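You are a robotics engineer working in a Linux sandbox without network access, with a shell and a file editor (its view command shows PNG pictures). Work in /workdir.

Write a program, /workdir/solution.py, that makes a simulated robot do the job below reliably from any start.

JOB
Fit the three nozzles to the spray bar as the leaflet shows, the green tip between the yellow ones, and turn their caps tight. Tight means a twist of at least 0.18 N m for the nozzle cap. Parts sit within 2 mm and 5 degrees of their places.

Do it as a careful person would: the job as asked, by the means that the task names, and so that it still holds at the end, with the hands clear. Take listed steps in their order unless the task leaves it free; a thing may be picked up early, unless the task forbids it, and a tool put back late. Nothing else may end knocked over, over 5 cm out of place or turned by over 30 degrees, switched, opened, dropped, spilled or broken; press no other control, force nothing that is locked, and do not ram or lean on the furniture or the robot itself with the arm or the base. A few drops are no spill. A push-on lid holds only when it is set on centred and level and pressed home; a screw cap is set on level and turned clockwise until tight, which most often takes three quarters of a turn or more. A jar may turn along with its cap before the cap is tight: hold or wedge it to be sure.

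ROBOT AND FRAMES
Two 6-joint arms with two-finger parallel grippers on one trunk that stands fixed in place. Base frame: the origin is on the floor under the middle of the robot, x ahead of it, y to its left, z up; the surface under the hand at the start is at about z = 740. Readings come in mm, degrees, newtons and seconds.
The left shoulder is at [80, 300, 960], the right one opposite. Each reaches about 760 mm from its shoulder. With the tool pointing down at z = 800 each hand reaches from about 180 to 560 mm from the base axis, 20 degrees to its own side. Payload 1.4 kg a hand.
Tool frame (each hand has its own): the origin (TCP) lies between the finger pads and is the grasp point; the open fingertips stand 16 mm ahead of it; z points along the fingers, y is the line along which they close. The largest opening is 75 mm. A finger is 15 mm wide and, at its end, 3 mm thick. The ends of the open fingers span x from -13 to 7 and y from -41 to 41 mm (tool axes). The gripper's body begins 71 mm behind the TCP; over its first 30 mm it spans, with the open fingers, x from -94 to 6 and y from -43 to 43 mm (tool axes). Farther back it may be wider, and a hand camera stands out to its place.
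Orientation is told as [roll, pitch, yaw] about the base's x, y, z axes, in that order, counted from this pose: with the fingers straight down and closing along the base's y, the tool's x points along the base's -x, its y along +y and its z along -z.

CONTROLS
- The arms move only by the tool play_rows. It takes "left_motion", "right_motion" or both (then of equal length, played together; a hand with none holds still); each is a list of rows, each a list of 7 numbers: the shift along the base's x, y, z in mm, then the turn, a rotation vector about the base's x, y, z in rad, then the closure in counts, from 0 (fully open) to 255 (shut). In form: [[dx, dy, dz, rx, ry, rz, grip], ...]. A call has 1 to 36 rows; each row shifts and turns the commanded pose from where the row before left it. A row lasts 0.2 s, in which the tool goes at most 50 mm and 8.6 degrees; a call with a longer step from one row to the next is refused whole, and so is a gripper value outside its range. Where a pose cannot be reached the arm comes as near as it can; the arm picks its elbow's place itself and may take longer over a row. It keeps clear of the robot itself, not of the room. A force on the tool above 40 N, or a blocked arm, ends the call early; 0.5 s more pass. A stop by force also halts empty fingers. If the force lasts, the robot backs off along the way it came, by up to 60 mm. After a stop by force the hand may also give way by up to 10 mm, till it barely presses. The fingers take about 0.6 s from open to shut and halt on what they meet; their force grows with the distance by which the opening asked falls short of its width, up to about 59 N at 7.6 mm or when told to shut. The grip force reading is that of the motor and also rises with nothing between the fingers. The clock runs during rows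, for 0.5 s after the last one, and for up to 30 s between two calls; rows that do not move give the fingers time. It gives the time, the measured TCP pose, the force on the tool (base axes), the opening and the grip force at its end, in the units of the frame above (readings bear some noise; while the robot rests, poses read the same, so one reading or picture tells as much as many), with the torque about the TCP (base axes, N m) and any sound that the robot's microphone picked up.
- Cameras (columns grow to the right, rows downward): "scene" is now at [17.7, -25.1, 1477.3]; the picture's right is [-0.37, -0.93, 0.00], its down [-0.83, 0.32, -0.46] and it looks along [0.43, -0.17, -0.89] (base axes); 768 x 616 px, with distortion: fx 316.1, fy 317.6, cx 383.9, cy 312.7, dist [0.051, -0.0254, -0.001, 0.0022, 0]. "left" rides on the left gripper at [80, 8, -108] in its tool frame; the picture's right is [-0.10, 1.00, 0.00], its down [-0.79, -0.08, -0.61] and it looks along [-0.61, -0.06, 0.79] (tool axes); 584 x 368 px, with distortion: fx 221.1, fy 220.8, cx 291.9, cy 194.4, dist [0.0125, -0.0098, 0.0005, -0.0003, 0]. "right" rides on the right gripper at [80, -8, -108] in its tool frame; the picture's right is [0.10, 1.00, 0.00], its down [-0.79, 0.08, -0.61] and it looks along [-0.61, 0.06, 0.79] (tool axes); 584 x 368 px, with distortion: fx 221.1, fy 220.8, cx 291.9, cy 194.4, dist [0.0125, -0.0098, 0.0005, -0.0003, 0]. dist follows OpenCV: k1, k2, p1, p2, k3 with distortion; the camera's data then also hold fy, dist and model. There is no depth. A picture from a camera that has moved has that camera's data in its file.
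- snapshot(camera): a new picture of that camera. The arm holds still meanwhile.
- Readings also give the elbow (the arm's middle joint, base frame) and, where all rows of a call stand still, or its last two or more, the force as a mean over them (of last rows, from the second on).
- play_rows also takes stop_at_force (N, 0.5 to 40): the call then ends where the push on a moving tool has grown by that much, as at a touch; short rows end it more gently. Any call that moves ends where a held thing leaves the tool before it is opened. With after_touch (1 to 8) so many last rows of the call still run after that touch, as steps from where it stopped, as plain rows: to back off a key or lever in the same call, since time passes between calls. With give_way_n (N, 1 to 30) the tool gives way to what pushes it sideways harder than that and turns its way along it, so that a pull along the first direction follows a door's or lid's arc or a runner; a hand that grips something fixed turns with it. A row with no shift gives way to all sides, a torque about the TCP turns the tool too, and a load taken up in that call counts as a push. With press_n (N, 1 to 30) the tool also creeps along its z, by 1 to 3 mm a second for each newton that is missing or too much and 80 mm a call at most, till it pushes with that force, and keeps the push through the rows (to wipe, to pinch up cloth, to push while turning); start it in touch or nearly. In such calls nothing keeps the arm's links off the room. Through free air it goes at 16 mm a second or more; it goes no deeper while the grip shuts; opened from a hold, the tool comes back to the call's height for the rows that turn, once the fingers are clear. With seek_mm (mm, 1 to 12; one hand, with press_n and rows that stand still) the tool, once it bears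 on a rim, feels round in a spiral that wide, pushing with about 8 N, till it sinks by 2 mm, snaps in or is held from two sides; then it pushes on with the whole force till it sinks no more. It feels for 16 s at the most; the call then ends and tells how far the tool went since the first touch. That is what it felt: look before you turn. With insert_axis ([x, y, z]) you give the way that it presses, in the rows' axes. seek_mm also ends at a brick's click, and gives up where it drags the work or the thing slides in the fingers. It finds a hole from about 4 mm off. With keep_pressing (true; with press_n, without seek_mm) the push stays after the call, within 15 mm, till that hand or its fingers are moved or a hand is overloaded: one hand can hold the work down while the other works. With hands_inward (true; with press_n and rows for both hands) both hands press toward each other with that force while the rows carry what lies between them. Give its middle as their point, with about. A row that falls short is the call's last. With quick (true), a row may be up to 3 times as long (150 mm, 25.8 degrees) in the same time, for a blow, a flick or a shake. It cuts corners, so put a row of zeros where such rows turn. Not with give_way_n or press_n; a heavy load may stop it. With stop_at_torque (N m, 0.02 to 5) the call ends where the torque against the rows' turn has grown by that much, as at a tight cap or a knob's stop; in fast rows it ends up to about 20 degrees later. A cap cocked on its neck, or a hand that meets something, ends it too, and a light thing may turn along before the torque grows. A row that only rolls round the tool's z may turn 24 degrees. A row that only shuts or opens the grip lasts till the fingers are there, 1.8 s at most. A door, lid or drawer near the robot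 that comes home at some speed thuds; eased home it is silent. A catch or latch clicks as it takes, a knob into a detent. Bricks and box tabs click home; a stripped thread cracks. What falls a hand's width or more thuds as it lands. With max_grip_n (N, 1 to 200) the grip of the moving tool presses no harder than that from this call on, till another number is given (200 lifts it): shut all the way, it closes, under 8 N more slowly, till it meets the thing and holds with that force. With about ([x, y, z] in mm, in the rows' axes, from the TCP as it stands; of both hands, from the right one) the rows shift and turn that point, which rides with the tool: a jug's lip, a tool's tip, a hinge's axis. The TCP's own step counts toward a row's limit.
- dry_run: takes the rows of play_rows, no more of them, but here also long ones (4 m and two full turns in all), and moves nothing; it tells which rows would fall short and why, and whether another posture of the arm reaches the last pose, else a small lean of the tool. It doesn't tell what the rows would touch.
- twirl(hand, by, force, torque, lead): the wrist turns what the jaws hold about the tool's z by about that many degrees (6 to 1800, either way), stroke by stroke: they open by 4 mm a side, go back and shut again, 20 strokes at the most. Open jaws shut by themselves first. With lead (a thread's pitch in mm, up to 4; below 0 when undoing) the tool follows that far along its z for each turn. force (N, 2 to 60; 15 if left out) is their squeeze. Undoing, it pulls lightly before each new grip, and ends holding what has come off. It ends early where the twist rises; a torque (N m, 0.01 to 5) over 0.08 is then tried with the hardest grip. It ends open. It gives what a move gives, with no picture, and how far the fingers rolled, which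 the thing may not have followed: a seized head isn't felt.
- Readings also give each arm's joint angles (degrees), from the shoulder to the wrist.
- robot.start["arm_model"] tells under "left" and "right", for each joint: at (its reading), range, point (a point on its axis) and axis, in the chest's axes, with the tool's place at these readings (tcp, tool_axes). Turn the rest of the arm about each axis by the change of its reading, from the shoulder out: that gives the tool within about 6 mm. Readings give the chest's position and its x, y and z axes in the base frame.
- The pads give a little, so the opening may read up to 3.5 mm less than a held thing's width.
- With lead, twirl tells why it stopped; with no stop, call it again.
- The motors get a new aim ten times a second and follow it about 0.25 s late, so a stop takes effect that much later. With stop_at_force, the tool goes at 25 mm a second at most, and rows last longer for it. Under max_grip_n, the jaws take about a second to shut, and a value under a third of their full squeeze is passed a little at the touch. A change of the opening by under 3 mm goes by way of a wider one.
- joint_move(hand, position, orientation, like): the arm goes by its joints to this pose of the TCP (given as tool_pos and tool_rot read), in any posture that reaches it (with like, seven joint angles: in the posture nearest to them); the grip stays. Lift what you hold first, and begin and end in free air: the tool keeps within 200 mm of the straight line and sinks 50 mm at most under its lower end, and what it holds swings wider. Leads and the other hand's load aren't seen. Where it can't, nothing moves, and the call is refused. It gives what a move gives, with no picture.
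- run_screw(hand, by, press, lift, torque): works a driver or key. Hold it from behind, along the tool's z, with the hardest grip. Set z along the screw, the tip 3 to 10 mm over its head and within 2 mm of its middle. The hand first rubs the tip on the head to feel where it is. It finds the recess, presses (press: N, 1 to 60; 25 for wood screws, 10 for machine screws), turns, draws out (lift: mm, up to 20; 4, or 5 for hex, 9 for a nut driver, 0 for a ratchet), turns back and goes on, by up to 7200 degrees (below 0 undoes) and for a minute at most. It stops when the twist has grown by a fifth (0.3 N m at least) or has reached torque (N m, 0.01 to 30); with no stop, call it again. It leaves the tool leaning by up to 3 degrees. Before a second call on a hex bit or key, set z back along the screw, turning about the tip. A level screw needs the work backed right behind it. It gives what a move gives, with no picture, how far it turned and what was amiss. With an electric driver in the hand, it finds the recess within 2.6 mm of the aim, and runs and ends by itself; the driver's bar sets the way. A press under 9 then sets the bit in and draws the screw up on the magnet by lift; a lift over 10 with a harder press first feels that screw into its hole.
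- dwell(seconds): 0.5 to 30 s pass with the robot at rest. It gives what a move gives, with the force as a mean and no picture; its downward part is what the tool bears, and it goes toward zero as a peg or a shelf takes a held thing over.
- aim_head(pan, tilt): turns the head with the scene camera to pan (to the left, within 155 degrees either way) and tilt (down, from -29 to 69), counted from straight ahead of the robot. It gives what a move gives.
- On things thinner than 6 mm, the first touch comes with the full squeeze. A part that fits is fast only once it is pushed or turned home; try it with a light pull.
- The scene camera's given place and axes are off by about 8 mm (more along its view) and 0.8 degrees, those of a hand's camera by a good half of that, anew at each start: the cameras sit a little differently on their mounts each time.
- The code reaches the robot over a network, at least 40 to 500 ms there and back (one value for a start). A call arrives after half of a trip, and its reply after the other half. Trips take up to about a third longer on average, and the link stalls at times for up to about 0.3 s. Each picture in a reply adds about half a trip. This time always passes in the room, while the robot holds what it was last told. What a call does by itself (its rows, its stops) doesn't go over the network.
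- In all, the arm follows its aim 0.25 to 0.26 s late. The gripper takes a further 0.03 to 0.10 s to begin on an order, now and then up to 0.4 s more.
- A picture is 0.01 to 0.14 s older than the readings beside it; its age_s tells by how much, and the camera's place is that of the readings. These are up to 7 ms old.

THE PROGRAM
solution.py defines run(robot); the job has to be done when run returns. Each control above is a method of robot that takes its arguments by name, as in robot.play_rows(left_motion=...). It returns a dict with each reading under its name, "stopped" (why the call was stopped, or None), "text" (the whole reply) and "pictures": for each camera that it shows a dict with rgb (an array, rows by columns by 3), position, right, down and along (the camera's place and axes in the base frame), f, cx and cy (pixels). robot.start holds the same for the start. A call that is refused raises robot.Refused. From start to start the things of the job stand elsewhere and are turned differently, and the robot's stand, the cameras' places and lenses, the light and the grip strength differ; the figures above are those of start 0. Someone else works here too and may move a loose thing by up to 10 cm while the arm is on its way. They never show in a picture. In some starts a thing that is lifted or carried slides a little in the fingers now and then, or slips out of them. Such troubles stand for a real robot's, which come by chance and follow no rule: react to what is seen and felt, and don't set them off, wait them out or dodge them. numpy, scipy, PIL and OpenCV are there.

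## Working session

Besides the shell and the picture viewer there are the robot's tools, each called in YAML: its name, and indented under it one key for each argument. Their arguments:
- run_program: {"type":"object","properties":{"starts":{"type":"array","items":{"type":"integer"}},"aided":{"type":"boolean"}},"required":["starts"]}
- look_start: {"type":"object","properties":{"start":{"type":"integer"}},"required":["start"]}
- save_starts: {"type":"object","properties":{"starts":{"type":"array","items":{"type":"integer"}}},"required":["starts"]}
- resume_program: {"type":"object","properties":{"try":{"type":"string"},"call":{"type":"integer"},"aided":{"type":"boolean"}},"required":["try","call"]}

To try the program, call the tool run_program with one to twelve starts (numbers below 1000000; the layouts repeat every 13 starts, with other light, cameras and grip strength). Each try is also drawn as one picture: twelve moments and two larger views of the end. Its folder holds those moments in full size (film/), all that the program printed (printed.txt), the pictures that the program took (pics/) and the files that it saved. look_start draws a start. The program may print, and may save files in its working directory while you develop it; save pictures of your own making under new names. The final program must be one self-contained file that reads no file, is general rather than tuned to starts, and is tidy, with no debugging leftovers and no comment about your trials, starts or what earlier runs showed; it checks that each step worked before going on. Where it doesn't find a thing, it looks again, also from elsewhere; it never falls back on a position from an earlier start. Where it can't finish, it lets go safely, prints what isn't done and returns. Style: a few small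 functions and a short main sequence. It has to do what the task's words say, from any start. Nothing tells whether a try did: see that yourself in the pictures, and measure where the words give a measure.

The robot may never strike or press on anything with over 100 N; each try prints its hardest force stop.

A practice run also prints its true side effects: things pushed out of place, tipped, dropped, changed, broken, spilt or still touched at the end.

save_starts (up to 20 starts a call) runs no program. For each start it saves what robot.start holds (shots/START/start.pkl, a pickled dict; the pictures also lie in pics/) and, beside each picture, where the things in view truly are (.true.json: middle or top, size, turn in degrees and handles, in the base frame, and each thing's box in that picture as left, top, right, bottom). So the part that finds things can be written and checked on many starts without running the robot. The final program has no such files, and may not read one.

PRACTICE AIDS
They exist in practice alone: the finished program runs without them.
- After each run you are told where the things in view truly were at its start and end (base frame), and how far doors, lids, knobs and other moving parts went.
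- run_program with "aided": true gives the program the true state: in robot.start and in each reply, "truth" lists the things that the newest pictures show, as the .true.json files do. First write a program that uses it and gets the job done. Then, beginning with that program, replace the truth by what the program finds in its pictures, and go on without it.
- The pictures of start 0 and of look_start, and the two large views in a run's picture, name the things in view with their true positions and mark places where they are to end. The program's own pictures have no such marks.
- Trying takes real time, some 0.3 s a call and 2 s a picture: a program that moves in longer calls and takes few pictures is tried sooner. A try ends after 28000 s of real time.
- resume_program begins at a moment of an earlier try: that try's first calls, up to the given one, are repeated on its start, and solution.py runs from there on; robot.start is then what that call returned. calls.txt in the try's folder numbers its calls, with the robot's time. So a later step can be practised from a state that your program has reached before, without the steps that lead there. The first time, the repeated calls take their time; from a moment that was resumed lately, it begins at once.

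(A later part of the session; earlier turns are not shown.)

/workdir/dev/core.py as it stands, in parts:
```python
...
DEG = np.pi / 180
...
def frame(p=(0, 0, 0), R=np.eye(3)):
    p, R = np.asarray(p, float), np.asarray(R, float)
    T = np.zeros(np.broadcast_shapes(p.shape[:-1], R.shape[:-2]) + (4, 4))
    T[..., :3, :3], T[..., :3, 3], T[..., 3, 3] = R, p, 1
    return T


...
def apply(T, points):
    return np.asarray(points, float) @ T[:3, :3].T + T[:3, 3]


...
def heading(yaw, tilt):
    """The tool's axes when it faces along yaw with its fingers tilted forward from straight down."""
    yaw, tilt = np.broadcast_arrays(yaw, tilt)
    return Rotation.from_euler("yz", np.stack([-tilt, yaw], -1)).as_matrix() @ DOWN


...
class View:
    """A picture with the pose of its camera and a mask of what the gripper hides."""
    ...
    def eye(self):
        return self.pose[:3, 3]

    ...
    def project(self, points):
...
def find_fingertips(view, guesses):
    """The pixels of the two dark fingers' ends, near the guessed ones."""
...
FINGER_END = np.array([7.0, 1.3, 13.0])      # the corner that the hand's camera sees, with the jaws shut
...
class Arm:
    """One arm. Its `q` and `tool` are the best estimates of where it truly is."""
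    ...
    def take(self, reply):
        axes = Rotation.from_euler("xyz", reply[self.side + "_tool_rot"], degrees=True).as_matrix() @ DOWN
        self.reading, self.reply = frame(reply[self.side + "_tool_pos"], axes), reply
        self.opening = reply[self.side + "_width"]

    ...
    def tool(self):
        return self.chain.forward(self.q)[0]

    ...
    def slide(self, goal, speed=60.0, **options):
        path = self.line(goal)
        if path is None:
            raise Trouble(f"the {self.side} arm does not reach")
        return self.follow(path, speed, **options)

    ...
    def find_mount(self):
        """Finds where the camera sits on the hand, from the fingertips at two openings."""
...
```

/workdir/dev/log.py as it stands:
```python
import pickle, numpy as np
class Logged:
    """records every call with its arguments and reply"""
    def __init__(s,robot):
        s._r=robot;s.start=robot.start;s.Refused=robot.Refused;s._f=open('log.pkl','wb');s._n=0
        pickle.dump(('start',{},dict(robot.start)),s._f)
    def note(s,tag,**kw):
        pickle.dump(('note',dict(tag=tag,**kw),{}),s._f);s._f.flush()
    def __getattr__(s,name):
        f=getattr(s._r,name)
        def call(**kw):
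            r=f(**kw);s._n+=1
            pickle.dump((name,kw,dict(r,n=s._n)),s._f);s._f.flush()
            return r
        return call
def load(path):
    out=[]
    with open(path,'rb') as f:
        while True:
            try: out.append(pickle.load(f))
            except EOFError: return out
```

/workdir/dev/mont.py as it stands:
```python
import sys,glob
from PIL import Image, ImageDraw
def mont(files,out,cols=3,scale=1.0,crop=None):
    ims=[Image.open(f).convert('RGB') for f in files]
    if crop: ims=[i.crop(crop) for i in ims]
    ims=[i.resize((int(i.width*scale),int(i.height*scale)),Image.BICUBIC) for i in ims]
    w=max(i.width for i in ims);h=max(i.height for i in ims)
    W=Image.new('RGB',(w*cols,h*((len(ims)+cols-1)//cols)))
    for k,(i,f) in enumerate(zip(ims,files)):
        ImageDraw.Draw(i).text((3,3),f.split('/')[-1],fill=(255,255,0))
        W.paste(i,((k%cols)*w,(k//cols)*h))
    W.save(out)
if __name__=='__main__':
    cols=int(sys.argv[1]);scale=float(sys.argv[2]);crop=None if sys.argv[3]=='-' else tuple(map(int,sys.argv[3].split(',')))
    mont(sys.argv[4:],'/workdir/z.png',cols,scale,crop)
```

View /workdir/start0/pics/000_scene.png

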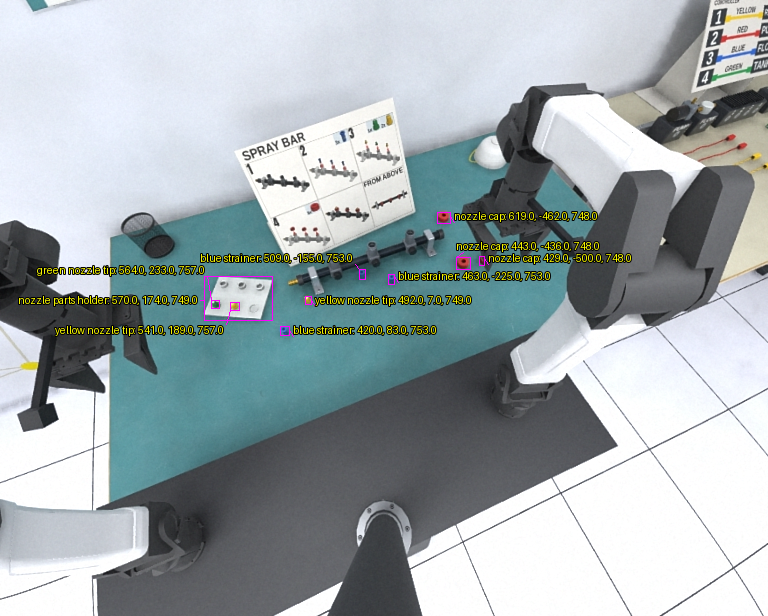

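```bash
cd /workdir && sed -n 188,225p dev/core.py; python3 - <<'E'
import json,glob
for s in range(13):
    seen={}
    for f in sorted(glob.glob(f'shots/{s}/pics/*.true.json')):
        for t in json.load(open(f))['things']:
            seen[(t['name'],tuple(t['centre']))]=t
    print(s,' | '.join(f"{t['name'].split()[0][:3] if 'cap' not in t['name'] and 'holder' not in t['name'] else t['name'].split()[-1]} {t['centre'][0]:.0f},{t['centre'][1]:.0f},{t['centre'][2]:.0f}"+(f" T{t['tilt']}" if t['tilt'] else '')+(f" y{t['yaw']:.0f}" if 'holder' in t['name'] or 'leaf' in t['name'] else '') for k,t in sorted(seen.items())))
E
```

```text
def lathe(*pieces, spots=()):
    """A part turned about z from pieces (low, high, radius at each); its origin is its foot."""
    rims = [(h * Z, s * Z, r) for low, high, r0, r1 in pieces for h, s, r in ((low, -1, r0), (high, 1, r1))]
    return Shape([(low * Z, high * Z, r0, r1) for low, high, r0, r1 in pieces], rims, spots)


class Kind:
    """A kind of part: its shape, the tint that makes it stand out, and how it is held and seated."""

    def __init__(self, name, shape, tint, height, radius, pinch, width, seat):
        self.name, self.shape, self.tint = name, shape, np.float32(tint)
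        self.height, self.radius = height, radius
        self.pinch, self.width = pinch, width      # the height at which it is pinched, and its width there
        self.seat = seat                           # its foot's height over the socket's mouth when fitted


TIP_SHAPE = lathe((0, 4.3, 8.4, 8.4), (4.3, 17, 6.4, 5.9), (17, 18.8, 5.9, 4.7))
STRAINER = Kind("blue strainer", lathe((0, 25, 6.2, 6.2), (25, 26.6, 8.5, 8.5), spots=[(26.6 * Z, Z, 3.9, -1)]),
                (0, -1, 1), 26.6, 8.5, 25.5, 17.0, -31.0)
YELLOW = Kind("yellow tip", TIP_SHAPE, (0, 1, -1), 18.8, 8.5, 13.0, 12.4, -4.5)
GREEN = Kind("green tip", TIP_SHAPE, (0, 1, -1), 18.8, 8.5, 13.0, 12.4, -4.5)
CAP = Kind("cap", lathe((0, 14.7, 17.1, 17.0)), (1, -1, 0), 15.0, 17.0, 8.5, 34.0, -10.0)
BAR_TINT = np.float32([1, -2, 0])


# ---------------------------------------------------------------- pictures

class View:
    """A picture with the pose of its camera and a mask of what the gripper hides."""

    def __init__(self, picture):
        self.rgb = picture["rgb"].astype(np.float32)
        axes = np.array([picture["right"], picture["down"], picture["along"]]).T
        self.pose = frame(picture["position"], rot(rotvec(axes)))
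        self.focal = np.array([picture["f"], picture.get("fy", picture["f"])])
        self.centre = np.array([picture["cx"], picture["cy"]])
        self.dist = np.array(picture.get("dist", np.zeros(5)), float)
0 blu 420,83,753 | blu 463,-225,753 | blu 509,-155,753 | gre 564,233,757 | cap 429,-500,748 | cap 443,-436,748 | cap 619,-462,748 | holder 570,174,749 y-117 | yel 492,7,749 | yel 541,189,757
1 blu 359,-10,753 | blu 380,144,753 | blu 689,301,753 | gre 458,305,757 | cap 371,-334,748 | cap 458,-293,748 | cap 511,-586,748 | holder 488,254,749 y-92 | yel 461,157,747 T102 | yel 492,136,749
2 blu 444,138,753 | blu 480,185,753 | blu 663,396,747 T84 | gre 397,308,749 | cap 384,-278,748 | cap 442,-409,748 | cap 470,-251,748 | spr 716,-133,873 y-97 | yel 581,293,757 | yel 604,249,757
3 blu 474,-132,753 | blu 491,-55,753 | blu 686,26,753 | gre 379,170,749 | cap 397,-440,748 | cap 458,-362,748 | cap 609,-596,748 | holder 594,204,749 y-93 | spr 710,-286,873 y-82 | yel 493,-15,749 | yel 562,206,757
4 blu 512,285,753 | blu 580,-37,753 | blu 627,8,753 | gre 414,331,749 | cap 369,-491,748 | cap 429,-427,748 | cap 532,-402,748 | holder 372,124,749 y-74 | yel 353,98,757 | yel 360,45,757
5 blu 400,111,753 | blu 506,47,753 | blu 507,160,759 | gre 363,444,749 | cap 377,-248,748 | cap 385,-381,748 | cap 452,-195,748 | holder 394,248,749 y-87 | yel 349,186,759 T14 | yel 362,246,757
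6 blu 453,-155,753 | blu 454,277,753 | blu 502,-27,753 | gre 382,313,749 | cap 369,-235,748 | cap 623,-256,748 | cap 631,-482,748 | holder 568,247,749 y-99 | yel 331,74,749 | yel 536,252,757
7 blu 311,232,753 | blu 383,17,753 | blu 480,-111,753 | gre 340,363,749 | cap 436,-378,748 | cap 471,-285,748 | cap 558,-468,748 | holder 566,331,749 y-108 | yel 520,294,757 | yel 535,341,757
8 blu 380,6,753 | blu 472,-112,753 | blu 511,-74,753 | gre 474,322,749 | cap 481,-543,748 | cap 497,-350,748 | cap 550,-428,748 | holder 495,185,749 y-90 | yel 343,-2,749 | yel 463,185,757
9 blu 433,225,753 | blu 471,191,753 | blu 492,74,753 | gre 450,455,749 | cap 362,-269,748 | cap 496,-239,748 | cap 560,-416,748 | holder 555,323,749 y-118 | yel 504,293,757 | yel 527,338,757
10 blu 437,244,753 | blu 468,72,753 | blu 501,130,753 | gre 519,463,747 T102 | cap 417,-171,748 | cap 465,-353,748 | cap 637,-306,748 | holder 525,357,749 y-92 | yel 375,170,749 | yel 493,358,757
11 blu 436,89,753 | blu 501,44,753 | blu 607,161,753 | gre 544,529,747 T102 | cap 481,-109,748 | cap 497,-248,748 | holder 565,416,749 y-105 | yel 505,358,757 | yel 534,424,757
12 blu 433,-159,753 | blu 486,-12,753 | blu 628,187,753 | gre 382,296,757 | cap 341,-353,748 | cap 472,-384,748 | cap 673,-377,748 | holder 433,267,749 y-62 | yel 405,252,757 | yel 468,37,749
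```

```bash
cd /workdir && cat dev/an8.py dev/t1.py dev/base.py; ls runs/005_start0; cat runs/005_start0/printed.txt | tail -30
```

```text
from data import *;from parts import *
from kin import Kin
import pickle
from scipy.optimize import least_squares
from an6 import calibrate
np.set_printoptions(precision=2,suppress=True,linewidth=220)
D=pickle.load(open('barviews.pkl','rb'));tips=pickle.load(open('tips.pkl','rb'));M0=pickle.load(open('M0.pkl','rb'))
PV={k:[] for k in PP}
for st in (10,0,7,8):
    V,bar,s=views(f'../runs/005_start{st}/log.pkl');KK={h:Kin(s,h) for h in M0}
    E=[d for d in D if d[0]==st];M={}
    for h in M0:
        Ms=[inv(v.tool)@v.T for v in V if v.h==h];M[h]=frame(np.mean([m[:3,3] for m in Ms],0)+np.array([7,0,13])-tips[st,h],M0[h][:3,:3])
    def cam(x,v):
        i=4+(v.h=='right')*12;q=KK[v.h].ik(v.tool[:3,3],v.tool[:3,:3],v.q)[0] if not hasattr(v,'q2') else v.q2;v.q2=q
        return frame(*KK[v.h].fk(q+x[i:i+6])),nudge(M[v.h],np.r_[x[i+6:i+9],x[i+9:i+12]/57.3])
    def res(x):
        B=frame(np.r_[E[0][2][:2,3],828]+x[:3],rotm([0,0,x[3]/57.3]));out=[]
        for _,v,T in E:
            t,m=cam(x,v);out.append(gap(B@inv(T)@v.T@inv(m),t)*[1,1,1,57.3,57.3,57.3])
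        return np.r_[(np.array(out)/[1,1,1,.4,.4,.4]).ravel(),x[2]/5,x[4:]/np.tile(np.r_[[2.]*6,[1]*3,[.4]*3],2)]
    x=least_squares(res,np.zeros(28),loss='soft_l1').x;print(st,np.r_[E[0][2][:2,3],828]+x[:3])
    truth=s['truth']
    for h in M0:
        for v in [v for v in V if v.h==h][10:-5]:
            t,m=cam(x,v);v2=v;v2.T=t@m
            for th in v.truth:
                k=kind(th['name'])
                if not k or th['tilt']:continue
                T0=frame(np.r_[th['centre'][:2],th['foot_top_z'][0]])
                if np.linalg.norm(T0[:3,3]-v.T[:3,3])>230 or not v.sees(v.project(T0[:3,3][None]+[0,0,10]),25)[0]:continue
                img=v.rgb@np.float32(TINT[k]);S=MAKE[k](PP[k])
                T,H,sc,n=acquire(v,S,T0,img,[10,10,10,.01,.01,.01],25,(1,))
                if sc>.5:PV[k].append((st,v,T,T0))
for k in PP:
    keys=[a for a in PP[k] if a not in (dict(strainer='rf',tip='rf',cap='r')[k],)]
    import an6;fit0=fit
    an6.fit=lambda S,T,vs,im,sg,re:fit0(S,T,vs,im,[20,20,20,.002,.002,.002],re)
    Ts=calibrate(MAKE[k],PP[k],keys,[d[:3] for d in PV[k]],lambda v:v.rgb@np.float32(TINT[k]),(3,2,2,1.5))
    PV[k]=[(d[0],d[1],T,d[3]) for d,T in zip(PV[k],Ts)]
    for st in (10,0,7,8):
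      for h in M0:
        E=[d for d in PV[k] if d[0]==st and d[1].h==h]
        if not E:continue
        e=np.array([d[2][:3,3]-d[3][:3,3] for d in E]);r=np.array([np.linalg.norm(d[2][:3,3]-d[1].T[:3,3])/np.linalg.norm(d[3][:3,3]-d[1].T[:3,3]) for d in E])
        print(' ',k,st,h,len(E),e.mean(0),e.std(0),'range ratio',r.mean().round(3),r.std().round(3))
pickle.dump((PP,PV),open('partviews.pkl','wb'))
ims=[]
for k in PP:
    row=[]
    for st,v,T,_ in PV[k][::max(1,len(PV[k])//6)][:6]:
        c=(v.project(T[:3,3]+[0,0,10])*4).astype(int);im=np.pad(draw(v,MAKE[k](PP[k]),T,scale=4),((140,140),(140,140),(0,0)));row.append(im[c[1]:c[1]+280,c[0]:c[0]+280])
    ims.append(np.hstack(row))
cv2.imwrite('../z.png',np.vstack(ims)[...,::-1])
from core import *
from log import load
np.set_printoptions(precision=2,suppress=True,linewidth=220)
L=load('../runs/005_start7/log.pkl');s=L[0][2]
class R: start=s
for h in ('left','right'):
    a=Arm(R,h);print(a.chain.links,a.chain.wrist,a.chain.base)
    E=[]
    for n,k,r in L:
        if n=='play_rows':
            a.take(r);q,ok=a.chain.inverse(a.reading);E.append(np.r_[q/DEG*[-a.sign,1,1,1,a.sign,a.sign]-np.array(r[h+'_joint angles'])[[0,1,3,4,5,6]],gap(a.tool,a.reading)])
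    print(np.mean(E,0),np.std(E,0))
print(tilt_of(frame(R=heading(.3,.5))),yaw_of(frame(R=heading(.3,.5))),heading(0,.5)[:,2], lever(np.array([1.,0,0]))@[0,0,0,0,0,1])
import numpy as np, cv2, pickle, json
from scipy.spatial.transform import Rotation as Rot
DOWN=np.diag([-1.,1,-1])
def orient(yaw,tilt,roll=0):
    return Rot.from_euler('xyz',[roll,-tilt,yaw],degrees=True).as_matrix()@DOWN
def pose_of(r,h):
    return np.array(r[h+'_tool_pos'],float), Rot.from_euler('xyz',r[h+'_tool_rot'],degrees=True).as_matrix()@DOWN
class Arm:
    def __init__(s,robot,h):
        s.robot=robot;s.h=h;s.last=robot.start
        s.p,s.R=pose_of(robot.start,h);s.grip=0
    def go(s,p=None,R=None,grip=None,step=35,turn=7,still=0,**kw):
        p=s.p if p is None else np.array(p,float);R=s.R if R is None else R
        if grip is not None:s.grip=grip
        rv=Rot.from_matrix(R@s.R.T).as_rotvec()
        n=int(max(1,np.ceil(np.linalg.norm(p-s.p)/step),np.ceil(np.degrees(np.linalg.norm(rv))/turn)))
        rows=[list((p-s.p)/n)+list(rv/n)+[s.grip]]*n+[[0]*6+[s.grip]]*still
        for i in range(0,len(rows),36):
            s.last=s.robot.play_rows(**{s.h+'_motion':rows[i:i+36]},**kw)
        s.p,s.R=p,R
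        mp,mR=pose_of(s.last,s.h)
        if s.last["stopped"]: print(s.h,"cmd",p.round(1),'err',(mp-p).round(1),np.degrees(Rot.from_matrix(mR@R.T).as_rotvec()).round(1),'F',s.last[s.h+'_contact_force'],s.last[s.h+'_moment'],'w',s.last[s.h+'_width'],'q',s.last[s.h+'_joint angles'],s.last['stopped'],list(s.last.get('pictures',{})))
        return s.last
calls.txt
film
film.png
log.pkl
pics
printed.txt
solution.py
bar [ 522. -226.  810.]
```

```bash
cd /workdir && ls runs/005_start0/pics | head -100 | tr '\n' ' '; python3 dev/mont.py 3 1 - $(ls runs/005_start0/pics/*left.png | sed -n '2p;5p;8p;12p;14p;16p;18p;20p;22p')
```

```text
000_left.json 000_left.png 000_right.json 000_right.png 000_scene.json 000_scene.png 004_scene.json 004_scene.png 006_left.json 006_left.png 009_left.json 009_left.png 011_left.json 011_left.png 014_left.json 014_left.png 016_left.json 016_left.png 019_left.json 019_left.png 021_left.json 021_left.png 024_left.json 024_left.png 026_left.json 026_left.png 028_left.json 028_left.png 034_left.json 034_left.png 039_left.json 039_left.png 044_left.json 044_left.png 049_left.json 049_left.png 054_left.json 054_left.png 058_left.json 058_left.png 065_left.json 065_left.png 067_left.json 067_left.png 069_left.json 069_left.png 072_left.json 072_left.png 074_left.json 074_left.png 078_right.json 078_right.png 080_right.json 080_right.png 083_right.json 083_right.png 085_right.json 085_right.png 088_right.json 088_right.png 090_right.json 090_right.png 092_right.json 092_right.png 095_right.json 095_right.png 098_right.json 098_right.png 100_right.json 100_right.png 106_right.json 106_right.png 111_right.json 111_right.png 115_right.json 115_right.png 120_right.json 120_right.png 126_right.json 126_right.png 128_right.json 128_right.png 131_right.json 131_right.png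 133_right.json 133_right.png 135_right.json 135_right.png 
```

View /workdir/z.png

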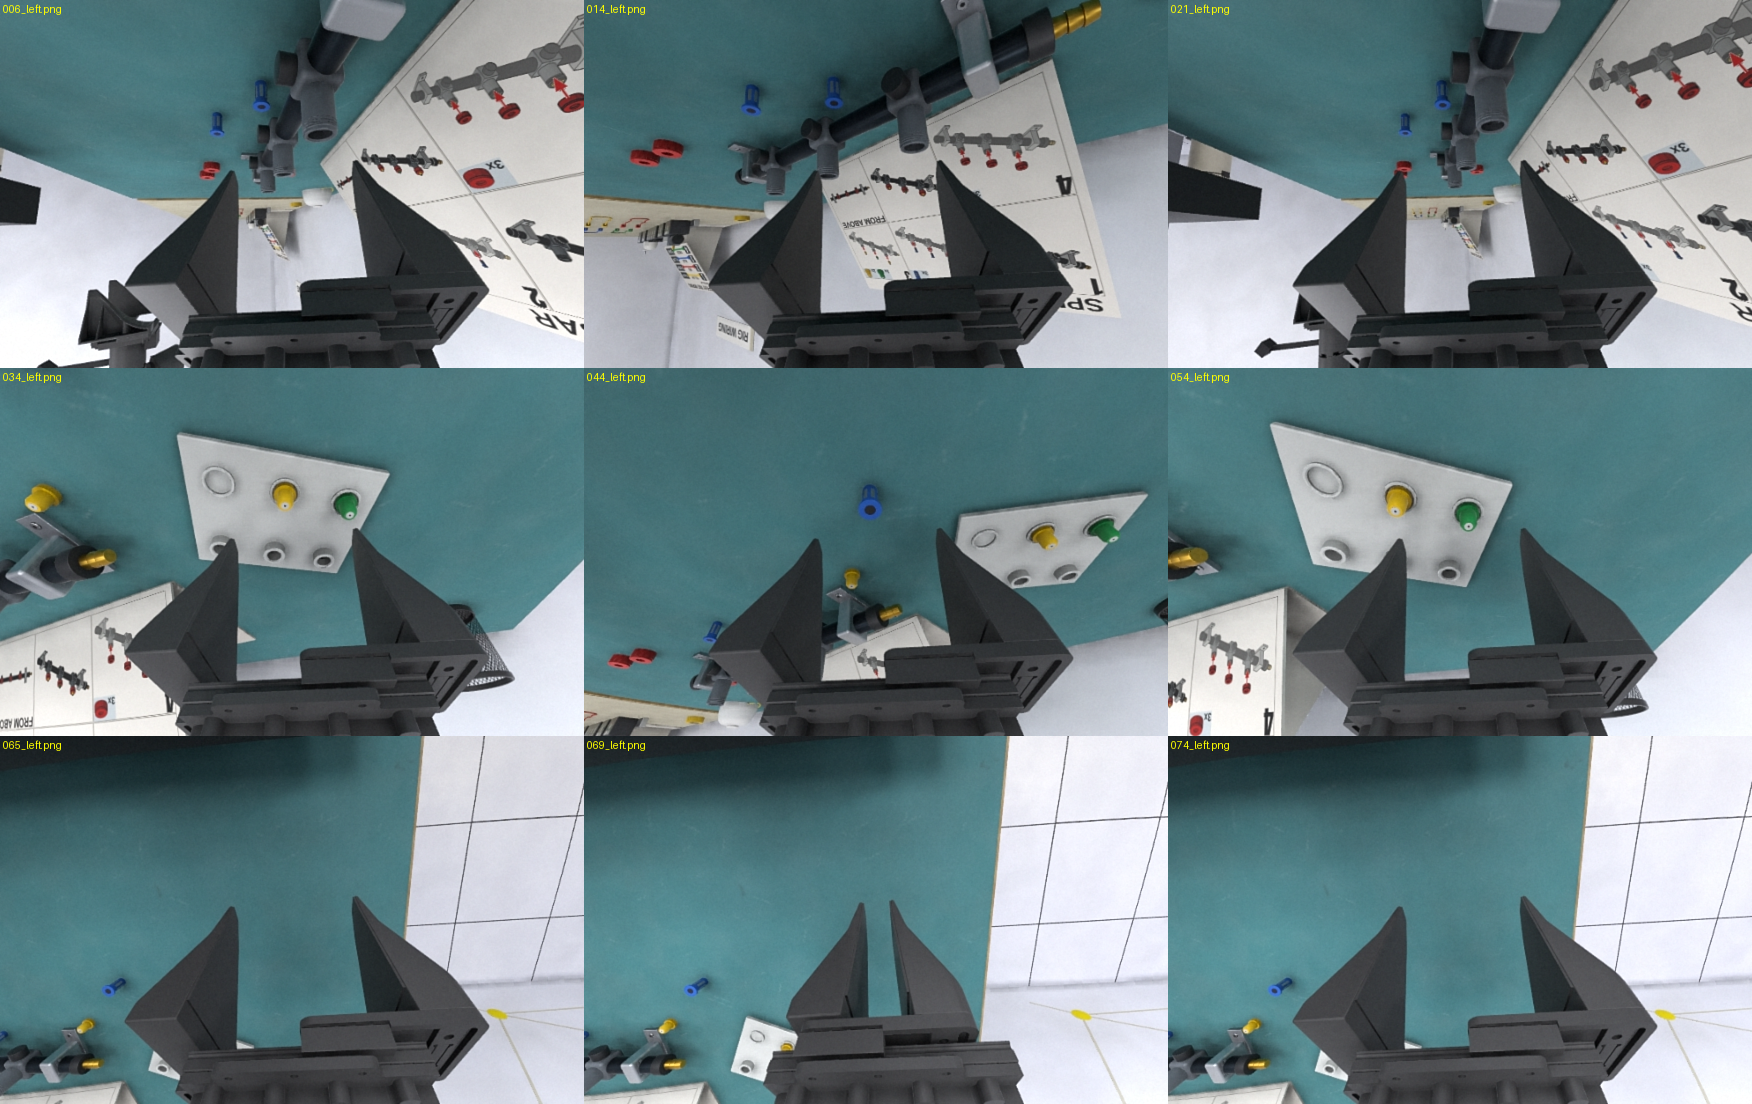

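```bash
cd /workdir && cat > solution.py <<'E'
import sys;sys.path.insert(0,'/workdir/dev')
from core import *
from log import Logged
np.set_printoptions(precision=2,suppress=True,linewidth=220)
def run(robot):
    robot=Logged(robot)
    arms=[Arm(robot,s) for s in ('left','right')]
    for a in arms:
        a.slide(frame((250,480*a.sign,990),heading(40*DEG*a.sign,0)),speed=220)
    robot.aim_head(pan=0,tilt=55)
    robot.snapshot(camera='scene')
    for a in arms:
        a.slide(frame((330,400*a.sign,930),heading(10*DEG*a.sign,0)),speed=220)
        m=a.mount.copy()
        try:
            a.find_mount();print(a.side,a.mount[:3,3],m[:3,3])
        except Trouble as e: print(e)
E
```

```text
(no output)
```

run_program:
  starts: [13,14,15,16,17,18,19,20,21,22,23,24]
  aided: true

```text
start 13: the program ran to its end; ended at 19 s after 14 calls; force stops 0; side effects: none; picture: runs/007_start13/film.png
truly, at the start (base frame, mm): blue strainer middle [463.0, -225.0, 753.0], turned 108.0 degrees; yellow nozzle tip middle [541.0, 189.0, 757.0], turned -117.0 degrees; blue strainer middle [420.0, 83.0, 753.0], turned -30.0 degrees; green nozzle tip middle [564.0, 233.0, 757.0], turned -117.0 degrees; blue strainer middle [509.0, -155.0, 753.0], turned 126.0 degrees; yellow nozzle tip middle [492.0, 7.0, 749.0], turned 126.0 degrees; nozzle cap middle [429.0, -500.0, 748.0], turned 152.0 degrees; nozzle cap middle [443.0, -436.0, 748.0], turned -113.0 degrees; nozzle cap middle [619.0, -462.0, 748.0], turned -97.0 degrees; nozzle parts holder middle [570.0, 174.0, 749.0], turned -117.0 degrees
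truly, at the end (base frame, mm): blue strainer middle [463.0, -225.0, 753.0], turned 108.0 degrees; yellow nozzle tip middle [541.0, 189.0, 757.0], turned -117.0 degrees; blue strainer middle [420.0, 83.0, 753.0], turned -30.0 degrees; green nozzle tip middle [564.0, 233.0, 757.0], turned -117.0 degrees; blue strainer middle [509.0, -155.0, 753.0], turned 126.0 degrees; yellow nozzle tip middle [492.0, 7.0, 749.0], turned 126.0 degrees; nozzle cap middle [429.0, -500.0, 748.0], turned 152.0 degrees; nozzle cap middle [443.0, -436.0, 748.0], turned -113.0 degrees; nozzle cap middle [619.0, -462.0, 748.0], turned -97.0 degrees; nozzle parts holder middle [570.0, 174.0, 749.0], turned -117.0 degrees
the fingertips do not show clearly
right [  87.34   -4.76 -116.66] [  77.85   -7.44 -105.34]

start 14: the program ran to its end; ended at 21 s after 14 calls; force stops 0; side effects: none; picture: runs/007_start14/film.png
truly, at the start (base frame, mm): blue strainer middle [689.0, 301.0, 753.0], turned 129.0 degrees; yellow nozzle tip middle [461.0, 157.0, 747.0], turned -179.0 degrees; blue strainer middle [380.0, 144.0, 753.0], turned 99.0 degrees; green nozzle tip middle [458.0, 305.0, 757.0], turned -92.0 degrees; blue strainer middle [359.0, -10.0, 753.0], turned -107.0 degrees; yellow nozzle tip middle [492.0, 136.0, 749.0], turned -103.0 degrees; nozzle cap middle [371.0, -334.0, 748.0], turned -83.0 degrees; nozzle cap middle [511.0, -586.0, 748.0], turned 126.0 degrees; nozzle cap middle [458.0, -293.0, 748.0], turned 6.0 degrees; nozzle parts holder middle [488.0, 254.0, 749.0], turned -92.0 degrees
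truly, at the end (base frame, mm): blue strainer middle [689.0, 301.0, 753.0], turned 129.0 degrees; yellow nozzle tip middle [461.0, 157.0, 747.0], turned -179.0 degrees; blue strainer middle [380.0, 144.0, 753.0], turned 99.0 degrees; green nozzle tip middle [458.0, 305.0, 757.0], turned -92.0 degrees; blue strainer middle [359.0, -10.0, 753.0], turned -107.0 degrees; yellow nozzle tip middle [492.0, 136.0, 749.0], turned -103.0 degrees; nozzle cap middle [371.0, -334.0, 748.0], turned -83.0 degrees; nozzle cap middle [511.0, -586.0, 748.0], turned 126.0 degrees; nozzle cap middle [458.0, -293.0, 748.0], turned 6.0 degrees; nozzle parts holder middle [488.0, 254.0, 749.0], turned -92.0 degrees
the fingertips do not show clearly
the fingertips do not show clearly

start 15: the program ran to its end; ended at 22 s after 14 calls; force stops 0; side effects: none; picture: runs/007_start15/film.png
truly, at the start (base frame, mm): blue strainer middle [480.0, 185.0, 753.0], turned -137.0 degrees; yellow nozzle tip middle [581.0, 293.0, 757.0], turned -62.0 degrees; blue strainer middle [663.0, 396.0, 747.0], turned 124.0 degrees; green nozzle tip middle [397.0, 308.0, 749.0], turned 110.0 degrees; blue strainer middle [444.0, 138.0, 753.0], turned 169.0 degrees; yellow nozzle tip middle [604.0, 249.0, 757.0], turned -62.0 degrees; nozzle cap middle [384.0, -278.0, 748.0], turned -95.0 degrees; nozzle cap middle [442.0, -409.0, 748.0], turned -5.0 degrees; nozzle cap middle [470.0, -251.0, 748.0], turned -108.0 degrees
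truly, at the end (base frame, mm): blue strainer middle [480.0, 185.0, 753.0], turned -137.0 degrees; yellow nozzle tip middle [581.0, 293.0, 757.0], turned -62.0 degrees; blue strainer middle [663.0, 396.0, 747.0], turned 124.0 degrees; green nozzle tip middle [397.0, 308.0, 749.0], turned 110.0 degrees; blue strainer middle [444.0, 138.0, 753.0], turned 169.0 degrees; yellow nozzle tip middle [604.0, 249.0, 757.0], turned -62.0 degrees; nozzle cap middle [384.0, -278.0, 748.0], turned -95.0 degrees; nozzle cap middle [442.0, -409.0, 748.0], turned -5.0 degrees; nozzle cap middle [470.0, -251.0, 748.0], turned -108.0 degrees; nozzle parts holder middle [609.0, 309.0, 749.0], turned -62.0 degrees
left [  75.85   11.23 -107.4 ] [  80.39    9.03 -108.46]
right [  80.96   -6.41 -110.85] [  79.57   -7.58 -108.23]

start 16: the program ran to its end; ended at 18 s after 14 calls; force stops 0; side effects: none; picture: runs/007_start16/film.png
truly, at the start (base frame, mm): blue strainer middle [491.0, -55.0, 753.0], turned 43.0 degrees; yellow nozzle tip middle [562.0, 206.0, 757.0], turned -93.0 degrees; blue strainer middle [686.0, 26.0, 753.0], turned -42.0 degrees; green nozzle tip middle [379.0, 170.0, 749.0], turned -147.0 degrees; blue strainer middle [474.0, -132.0, 753.0], turned -155.0 degrees; yellow nozzle tip middle [493.0, -15.0, 749.0], turned -91.0 degrees; nozzle cap middle [397.0, -440.0, 748.0], turned -97.0 degrees; nozzle cap middle [609.0, -596.0, 748.0], turned -124.0 degrees; nozzle cap middle [458.0, -362.0, 748.0], turned 81.0 degrees; nozzle parts holder middle [594.0, 204.0, 749.0], turned -93.0 degrees; spray bar leaflet middle [710.0, -286.0, 873.0], turned -82.0 degrees
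truly, at the end (base frame, mm): blue strainer middle [491.0, -55.0, 753.0], turned 43.0 degrees; yellow nozzle tip middle [562.0, 206.0, 757.0], turned -93.0 degrees; blue strainer middle [686.0, 26.0, 753.0], turned -42.0 degrees; green nozzle tip middle [379.0, 170.0, 749.0], turned -147.0 degrees; blue strainer middle [474.0, -132.0, 753.0], turned -155.0 degrees; yellow nozzle tip middle [493.0, -15.0, 749.0], turned -91.0 degrees; nozzle cap middle [397.0, -440.0, 748.0], turned -97.0 degrees; nozzle cap middle [458.0, -362.0, 748.0], turned 81.0 degrees; nozzle parts holder middle [594.0, 204.0, 749.0], turned -93.0 degrees; spray bar leaflet middle [710.0, -286.0, 873.0], turned -82.0 degrees
left [  80.75   12.03 -113.43] [  80.83    6.57 -108.1 ]
the fingertips do not show clearly

start 17: the program ran to its end; ended at 17 s after 14 calls; force stops 0; side effects: none; picture: runs/007_start17/film.png
truly, at the start (base frame, mm): blue strainer middle [627.0, 8.0, 753.0], turned 45.0 degrees; yellow nozzle tip middle [353.0, 98.0, 757.0], turned -155.0 degrees; blue strainer middle [512.0, 285.0, 753.0], turned -42.0 degrees; green nozzle tip middle [414.0, 331.0, 749.0], turned -85.0 degrees; blue strainer middle [580.0, -37.0, 753.0], turned -22.0 degrees; yellow nozzle tip middle [360.0, 45.0, 757.0], turned -10.0 degrees; nozzle cap middle [429.0, -427.0, 748.0], turned 22.0 degrees; nozzle cap middle [369.0, -491.0, 748.0], turned 12.0 degrees; nozzle cap middle [532.0, -402.0, 748.0], turned -95.0 degrees; nozzle parts holder middle [372.0, 124.0, 749.0], turned -74.0 degrees
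truly, at the end (base frame, mm): blue strainer middle [627.0, 8.0, 753.0], turned 45.0 degrees; yellow nozzle tip middle [353.0, 98.0, 757.0], turned -155.0 degrees; blue strainer middle [512.0, 285.0, 753.0], turned -42.0 degrees; green nozzle tip middle [414.0, 331.0, 749.0], turned -85.0 degrees; blue strainer middle [580.0, -37.0, 753.0], turned -22.0 degrees; yellow nozzle tip middle [360.0, 45.0, 757.0], turned -10.0 degrees; nozzle cap middle [429.0, -427.0, 748.0], turned 22.0 degrees; nozzle cap middle [369.0, -491.0, 748.0], turned 12.0 degrees; nozzle cap middle [532.0, -402.0, 748.0], turned -95.0 degrees; nozzle parts holder middle [372.0, 124.0, 749.0], turned -74.0 degrees
left [  79.94    6.65 -109.08] [  80.33    9.12 -108.17]
the fingertips do not show clearly

start 18: the program ran to its end; ended at 20 s after 14 calls; force stops 0; side effects: none; picture: runs/007_start18/film.png
truly, at the start (base frame, mm): blue strainer middle [507.0, 160.0, 759.0], turned -177.0 degrees; yellow nozzle tip middle [362.0, 246.0, 757.0], turned -87.0 degrees; blue strainer middle [400.0, 111.0, 753.0], turned 164.0 degrees; green nozzle tip middle [363.0, 444.0, 749.0], turned 89.0 degrees; blue strainer middle [506.0, 47.0, 753.0], turned -171.0 degrees; yellow nozzle tip middle [349.0, 186.0, 759.0], turned 60.0 degrees; nozzle cap middle [377.0, -248.0, 748.0], turned -15.0 degrees; nozzle cap middle [385.0, -381.0, 748.0], turned 27.0 degrees; nozzle cap middle [452.0, -195.0, 748.0], turned 18.0 degrees; nozzle parts holder middle [394.0, 248.0, 749.0], turned -87.0 degrees; spray bar leaflet middle [715.0, -102.0, 873.0], turned -84.0 degrees
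truly, at the end (base frame, mm): blue strainer middle [507.0, 160.0, 759.0], turned -177.0 degrees; yellow nozzle tip middle [362.0, 246.0, 757.0], turned -87.0 degrees; blue strainer middle [400.0, 111.0, 753.0], turned 164.0 degrees; green nozzle tip middle [363.0, 444.0, 749.0], turned 89.0 degrees; blue strainer middle [506.0, 47.0, 753.0], turned -171.0 degrees; yellow nozzle tip middle [349.0, 186.0, 759.0], turned 60.0 degrees; nozzle cap middle [377.0, -248.0, 748.0], turned -15.0 degrees; nozzle cap middle [385.0, -381.0, 748.0], turned 27.0 degrees; nozzle cap middle [452.0, -195.0, 748.0], turned 18.0 degrees; nozzle parts holder middle [394.0, 248.0, 749.0], turned -87.0 degrees
left [ 68.96   1.09 -99.28] [  78.79    8.99 -108.32]
right [  79.93   -5.51 -110.01] [  79.73   -7.69 -107.89]

start 19: the program ran to its end; ended at 19 s after 14 calls; force stops 0; side effects: none; picture: runs/007_start19/film.png
truly, at the start (base frame, mm): blue strainer middle [502.0, -27.0, 753.0], turned -96.0 degrees; yellow nozzle tip middle [536.0, 252.0, 757.0], turned -99.0 degrees; blue strainer middle [453.0, -155.0, 753.0], turned -83.0 degrees; green nozzle tip middle [382.0, 313.0, 749.0], turned 74.0 degrees; blue strainer middle [454.0, 277.0, 753.0], turned 95.0 degrees; yellow nozzle tip middle [331.0, 74.0, 749.0], turned -35.0 degrees; nozzle cap middle [369.0, -235.0, 748.0], turned -18.0 degrees; nozzle cap middle [631.0, -482.0, 748.0], turned 8.0 degrees; nozzle cap middle [623.0, -256.0, 748.0], turned -31.0 degrees; nozzle parts holder middle [568.0, 247.0, 749.0], turned -99.0 degrees
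truly, at the end (base frame, mm): blue strainer middle [502.0, -27.0, 753.0], turned -96.0 degrees; yellow nozzle tip middle [536.0, 252.0, 757.0], turned -99.0 degrees; blue strainer middle [453.0, -155.0, 753.0], turned -83.0 degrees; green nozzle tip middle [382.0, 313.0, 749.0], turned 74.0 degrees; blue strainer middle [454.0, 277.0, 753.0], turned 95.0 degrees; yellow nozzle tip middle [331.0, 74.0, 749.0], turned -35.0 degrees; nozzle cap middle [369.0, -235.0, 748.0], turned -18.0 degrees; nozzle cap middle [631.0, -482.0, 748.0], turned 8.0 degrees; nozzle cap middle [623.0, -256.0, 748.0], turned -31.0 degrees; nozzle parts holder middle [568.0, 247.0, 749.0], turned -99.0 degrees
left [  75.17    6.6  -100.85] [  79.73    7.02 -108.25]
right [  82.14   -2.95 -111.32] [  80.06   -7.78 -107.78]

start 20: the program ran to its end; ended at 18 s after 14 calls; force stops 0; side effects: none; picture: runs/007_start20/film.png
truly, at the start (base frame, mm): blue strainer middle [383.0, 17.0, 753.0], turned 43.0 degrees; yellow nozzle tip middle [535.0, 341.0, 757.0], turned -108.0 degrees; blue strainer middle [311.0, 232.0, 753.0], turned 171.0 degrees; green nozzle tip middle [340.0, 363.0, 749.0], turned -122.0 degrees; blue strainer middle [480.0, -111.0, 753.0], turned -86.0 degrees; yellow nozzle tip middle [520.0, 294.0, 757.0], turned -108.0 degrees; nozzle cap middle [471.0, -285.0, 748.0], turned -101.0 degrees; nozzle cap middle [558.0, -468.0, 748.0], turned -99.0 degrees; nozzle cap middle [436.0, -378.0, 748.0], turned -116.0 degrees; nozzle parts holder middle [566.0, 331.0, 749.0], turned -108.0 degrees
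truly, at the end (base frame, mm): blue strainer middle [383.0, 17.0, 753.0], turned 43.0 degrees; yellow nozzle tip middle [535.0, 341.0, 757.0], turned -108.0 degrees; blue strainer middle [311.0, 232.0, 753.0], turned 171.0 degrees; green nozzle tip middle [340.0, 363.0, 749.0], turned -122.0 degrees; blue strainer middle [480.0, -111.0, 753.0], turned -86.0 degrees; yellow nozzle tip middle [520.0, 294.0, 757.0], turned -108.0 degrees; nozzle cap middle [471.0, -285.0, 748.0], turned -101.0 degrees; nozzle cap middle [558.0, -468.0, 748.0], turned -99.0 degrees; nozzle cap middle [436.0, -378.0, 748.0], turned -116.0 degrees; nozzle parts holder middle [566.0, 331.0, 749.0], turned -108.0 degrees
left [  81.4     1.9  -104.45] [  78.34    8.32 -108.79]
the fingertips do not show clearly

start 21: the program ran to its end; ended at 17 s after 14 calls; force stops 0; side effects: none; picture: runs/007_start21/film.png
truly, at the start (base frame, mm): blue strainer middle [380.0, 6.0, 753.0], turned 0.0 degrees; yellow nozzle tip middle [463.0, 185.0, 757.0], turned -90.0 degrees; blue strainer middle [472.0, -112.0, 753.0], turned -83.0 degrees; green nozzle tip middle [474.0, 322.0, 749.0], turned -33.0 degrees; blue strainer middle [511.0, -74.0, 753.0], turned 28.0 degrees; yellow nozzle tip middle [343.0, -2.0, 749.0], turned -65.0 degrees; nozzle cap middle [497.0, -350.0, 748.0], turned -114.0 degrees; nozzle cap middle [481.0, -543.0, 748.0], turned 155.0 degrees; nozzle cap middle [550.0, -428.0, 748.0], turned -108.0 degrees; nozzle parts holder middle [495.0, 185.0, 749.0], turned -90.0 degrees
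truly, at the end (base frame, mm): blue strainer middle [380.0, 6.0, 753.0], turned 0.0 degrees; yellow nozzle tip middle [463.0, 185.0, 757.0], turned -90.0 degrees; blue strainer middle [472.0, -112.0, 753.0], turned -83.0 degrees; green nozzle tip middle [474.0, 322.0, 749.0], turned -33.0 degrees; blue strainer middle [511.0, -74.0, 753.0], turned 28.0 degrees; yellow nozzle tip middle [343.0, -2.0, 749.0], turned -65.0 degrees; nozzle cap middle [497.0, -350.0, 748.0], turned -114.0 degrees; nozzle cap middle [481.0, -543.0, 748.0], turned 155.0 degrees; nozzle cap middle [550.0, -428.0, 748.0], turned -108.0 degrees; nozzle parts holder middle [495.0, 185.0, 749.0], turned -90.0 degrees
left [  82.7     7.58 -106.56] [  80.42    8.64 -108.24]
right [  76.53  -10.04 -106.69] [  79.87   -7.72 -107.8 ]

start 22: the program ran to its end; ended at 16 s after 14 calls; force stops 0; side effects: none; picture: runs/007_start22/film.png
truly, at the start (base frame, mm): blue strainer middle [471.0, 191.0, 753.0], turned -128.0 degrees; yellow nozzle tip middle [527.0, 338.0, 757.0], turned -118.0 degrees; blue strainer middle [492.0, 74.0, 753.0], turned -143.0 degrees; green nozzle tip middle [450.0, 455.0, 749.0], turned -125.0 degrees; blue strainer middle [433.0, 225.0, 753.0], turned -175.0 degrees; yellow nozzle tip middle [504.0, 293.0, 757.0], turned -118.0 degrees; nozzle cap middle [362.0, -269.0, 748.0], turned -112.0 degrees; nozzle cap middle [560.0, -416.0, 748.0], turned 70.0 degrees; nozzle cap middle [496.0, -239.0, 748.0], turned 177.0 degrees; nozzle parts holder middle [555.0, 323.0, 749.0], turned -118.0 degrees
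truly, at the end (base frame, mm): blue strainer middle [471.0, 191.0, 753.0], turned -128.0 degrees; yellow nozzle tip middle [527.0, 338.0, 757.0], turned -118.0 degrees; blue strainer middle [492.0, 74.0, 753.0], turned -143.0 degrees; green nozzle tip middle [450.0, 455.0, 749.0], turned -125.0 degrees; blue strainer middle [433.0, 225.0, 753.0], turned -175.0 degrees; yellow nozzle tip middle [504.0, 293.0, 757.0], turned -118.0 degrees; nozzle cap middle [362.0, -269.0, 748.0], turned -112.0 degrees; nozzle cap middle [560.0, -416.0, 748.0], turned 70.0 degrees; nozzle cap middle [496.0, -239.0, 748.0], turned 177.0 degrees; nozzle parts holder middle [555.0, 323.0, 749.0], turned -118.0 degrees
the fingertips do not show clearly
right [ 80.76  -7.28 -98.93] [  79.91   -7.91 -107.98]

start 23: the program ran to its end; ended at 17 s after 14 calls; force stops 0; side effects: none; picture: runs/007_start23/film.png
truly, at the start (base frame, mm): blue strainer middle [437.0, 244.0, 753.0], turned 50.0 degrees; yellow nozzle tip middle [493.0, 358.0, 757.0], turned -92.0 degrees; blue strainer middle [468.0, 72.0, 753.0], turned 12.0 degrees; green nozzle tip middle [519.0, 463.0, 747.0], turned -36.0 degrees; blue strainer middle [501.0, 130.0, 753.0], turned 17.0 degrees; yellow nozzle tip middle [375.0, 170.0, 749.0], turned 60.0 degrees; nozzle cap middle [417.0, -171.0, 748.0], turned 51.0 degrees; nozzle cap middle [465.0, -353.0, 748.0], turned 67.0 degrees; nozzle cap middle [637.0, -306.0, 748.0], turned 26.0 degrees; nozzle parts holder middle [525.0, 357.0, 749.0], turned -92.0 degrees
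truly, at the end (base frame, mm): blue strainer middle [437.0, 244.0, 753.0], turned 50.0 degrees; yellow nozzle tip middle [493.0, 358.0, 757.0], turned -92.0 degrees; blue strainer middle [468.0, 72.0, 753.0], turned 12.0 degrees; green nozzle tip middle [519.0, 463.0, 747.0], turned -36.0 degrees; blue strainer middle [501.0, 130.0, 753.0], turned 17.0 degrees; yellow nozzle tip middle [375.0, 170.0, 749.0], turned 60.0 degrees; nozzle cap middle [417.0, -171.0, 748.0], turned 51.0 degrees; nozzle cap middle [465.0, -353.0, 748.0], turned 67.0 degrees; nozzle cap middle [637.0, -306.0, 748.0], turned 26.0 degrees; nozzle parts holder middle [525.0, 357.0, 749.0], turned -92.0 degrees
the fingertips do not show clearly
right [  81.03   -7.74 -107.2 ] [  79.56   -8.29 -107.77]

start 24: the program ran to its end; ended at 16 s after 14 calls; force stops 0; side effects: none; picture: runs/007_start24/film.png
truly, at the start (base frame, mm): blue strainer middle [501.0, 44.0, 753.0], turned -38.0 degrees; yellow nozzle tip middle [534.0, 424.0, 757.0], turned -105.0 degrees; blue strainer middle [436.0, 89.0, 753.0], turned 71.0 degrees; green nozzle tip middle [544.0, 529.0, 747.0], turned -6.0 degrees; blue strainer middle [607.0, 161.0, 753.0], turned 46.0 degrees; yellow nozzle tip middle [505.0, 358.0, 757.0], turned -81.0 degrees; nozzle cap middle [481.0, -109.0, 748.0], turned -104.0 degrees; nozzle cap middle [497.0, -249.0, 748.0], turned -119.0 degrees; nozzle cap middle [629.0, -211.0, 748.0], turned 176.0 degrees
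truly, at the end (base frame, mm): blue strainer middle [501.0, 44.0, 753.0], turned -38.0 degrees; yellow nozzle tip middle [534.0, 424.0, 757.0], turned -105.0 degrees; blue strainer middle [436.0, 89.0, 753.0], turned 71.0 degrees; blue strainer middle [607.0, 161.0, 753.0], turned 46.0 degrees; yellow nozzle tip middle [505.0, 358.0, 757.0], turned -81.0 degrees; nozzle cap middle [481.0, -109.0, 748.0], turned -104.0 degrees; nozzle cap middle [497.0, -249.0, 748.0], turned -119.0 degrees; nozzle cap middle [629.0, -211.0, 748.0], turned 176.0 degrees; nozzle parts holder middle [565.0, 416.0, 749.0], turned -105.0 degrees
left [  79.24    3.75 -112.15] [  80.61    9.07 -108.14]
right [  76.76  -10.48 -107.97] [  79.87   -7.34 -108.22]
```

```bash
cd /workdir && cat > dev/t2.py <<'E'
from core import *
from log import load
import sys
np.set_printoptions(precision=2,suppress=True,linewidth=220)
ims=[]
for st in range(13,25):
    L=load(f'../runs/007_start{st}/log.pkl');s=L[0][2]
    class R: start=s
    for h in ('left','right'):
        a=Arm(R,h);A=[];b=[];out=[]
        for n,k,r in L:
            if 'left_tool_pos' in r:a.take(r)
            if n=='snapshot' and k['camera']==h:
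                v=View(r['pictures'][h]);v.pose=a.tool@a.mount
                ends = (FINGER_END + a.opening / 2 * Y) * np.array([(1, -1, 1), (1, 1, 1)])
                g=v.project(apply(a.tool, ends))
                try:px=find_fingertips(v,g)
                except Trouble: px=g;print('trouble')
                rays=v.rays(px)@a.tool[:3,:3]
                A += [np.eye(3) - np.outer(ray, ray) for ray in rays]
                b += [across @ end for across, end in zip(A[-2:], ends)]
                out.append(a.opening)
                for p,gg in zip(px,g):
                    c=gg.round().astype(int)-(26,24);im=cv2.resize(v.rgb[c[1]:c[1]+64,c[0]:c[0]+52].astype(np.uint8),None,fx=2,fy=2,interpolation=cv2.INTER_CUBIC)
                    cv2.circle(im,tuple(((p-c+.5)*2-.5).round().astype(int)),1,(255,0,0),-1);ims.append(im)
        A,b=np.vstack(A),np.concatenate(b);place=np.linalg.lstsq(A,b,rcond=None)[0]
        print(st,h,out,place-a.mount[:3,3],np.abs(A@place-b).max().round(2))
cv2.imwrite('../z.png',np.vstack([np.hstack(ims[i:i+16]) for i in range(0,96,16)])[...,::-1])
E
cd dev && python3 t2.py
```

```text
13 left [75.0, 43.9] [-2.42  5.84 -8.87] 9.29
13 right [75.0, 43.9] [  9.49   2.68 -11.32] 0.18
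14 left [75.0, 44.0] [-4.91  1.76  4.45] 1.06
14 right [75.0, 44.0] [-4.22 -5.97  7.55] 4.06
15 left [75.0, 44.0] [-4.54  2.21  1.06] 0.14
15 right [75.0, 44.0] [ 1.39  1.16 -2.62] 0.1
16 left [75.1, 43.9] [-0.07  5.46 -5.33] 0.2
16 right [75.1, 43.9] [-8.92 -2.16  4.14] 4.26
17 left [74.9, 44.1] [-0.39 -2.47 -0.91] 0.29
17 right [74.9, 44.1] [ 3.15 -8.3  -7.62] 5.13
18 left [75.0, 44.0] [-9.82 -7.9   9.04] 0.33
18 right [75.0, 44.0] [ 0.2   2.18 -2.13] 0.15
19 left [75.0, 44.0] [-4.56 -0.42  7.4 ] 0.2
19 right [75.0, 44.0] [ 2.08  4.83 -3.53] 0.29
20 left [75.0, 43.9] [ 3.06 -6.42  4.34] 0.2
20 right [75.0, 43.9] [-6.7  -2.13 10.28] 4.28
21 left [75.0, 44.0] [ 2.28 -1.06  1.69] 0.72
21 right [75.0, 44.0] [-3.34 -2.31  1.11] 0.21
22 left [74.9, 44.1] [ 3.55 10.07 -4.39] 1.06
22 right [74.9, 44.1] [0.85 0.63 9.06] 0.17
23 left [75.1, 44.0] [-6.55 -0.79  6.22] 2.39
23 right [75.1, 44.0] [1.47 0.55 0.57] 0.18
24 left [75.0, 44.0] [-1.37 -5.32 -4.01] 0.2
24 right [75.0, 44.0] [-3.11 -3.14  0.25] 0.26
```

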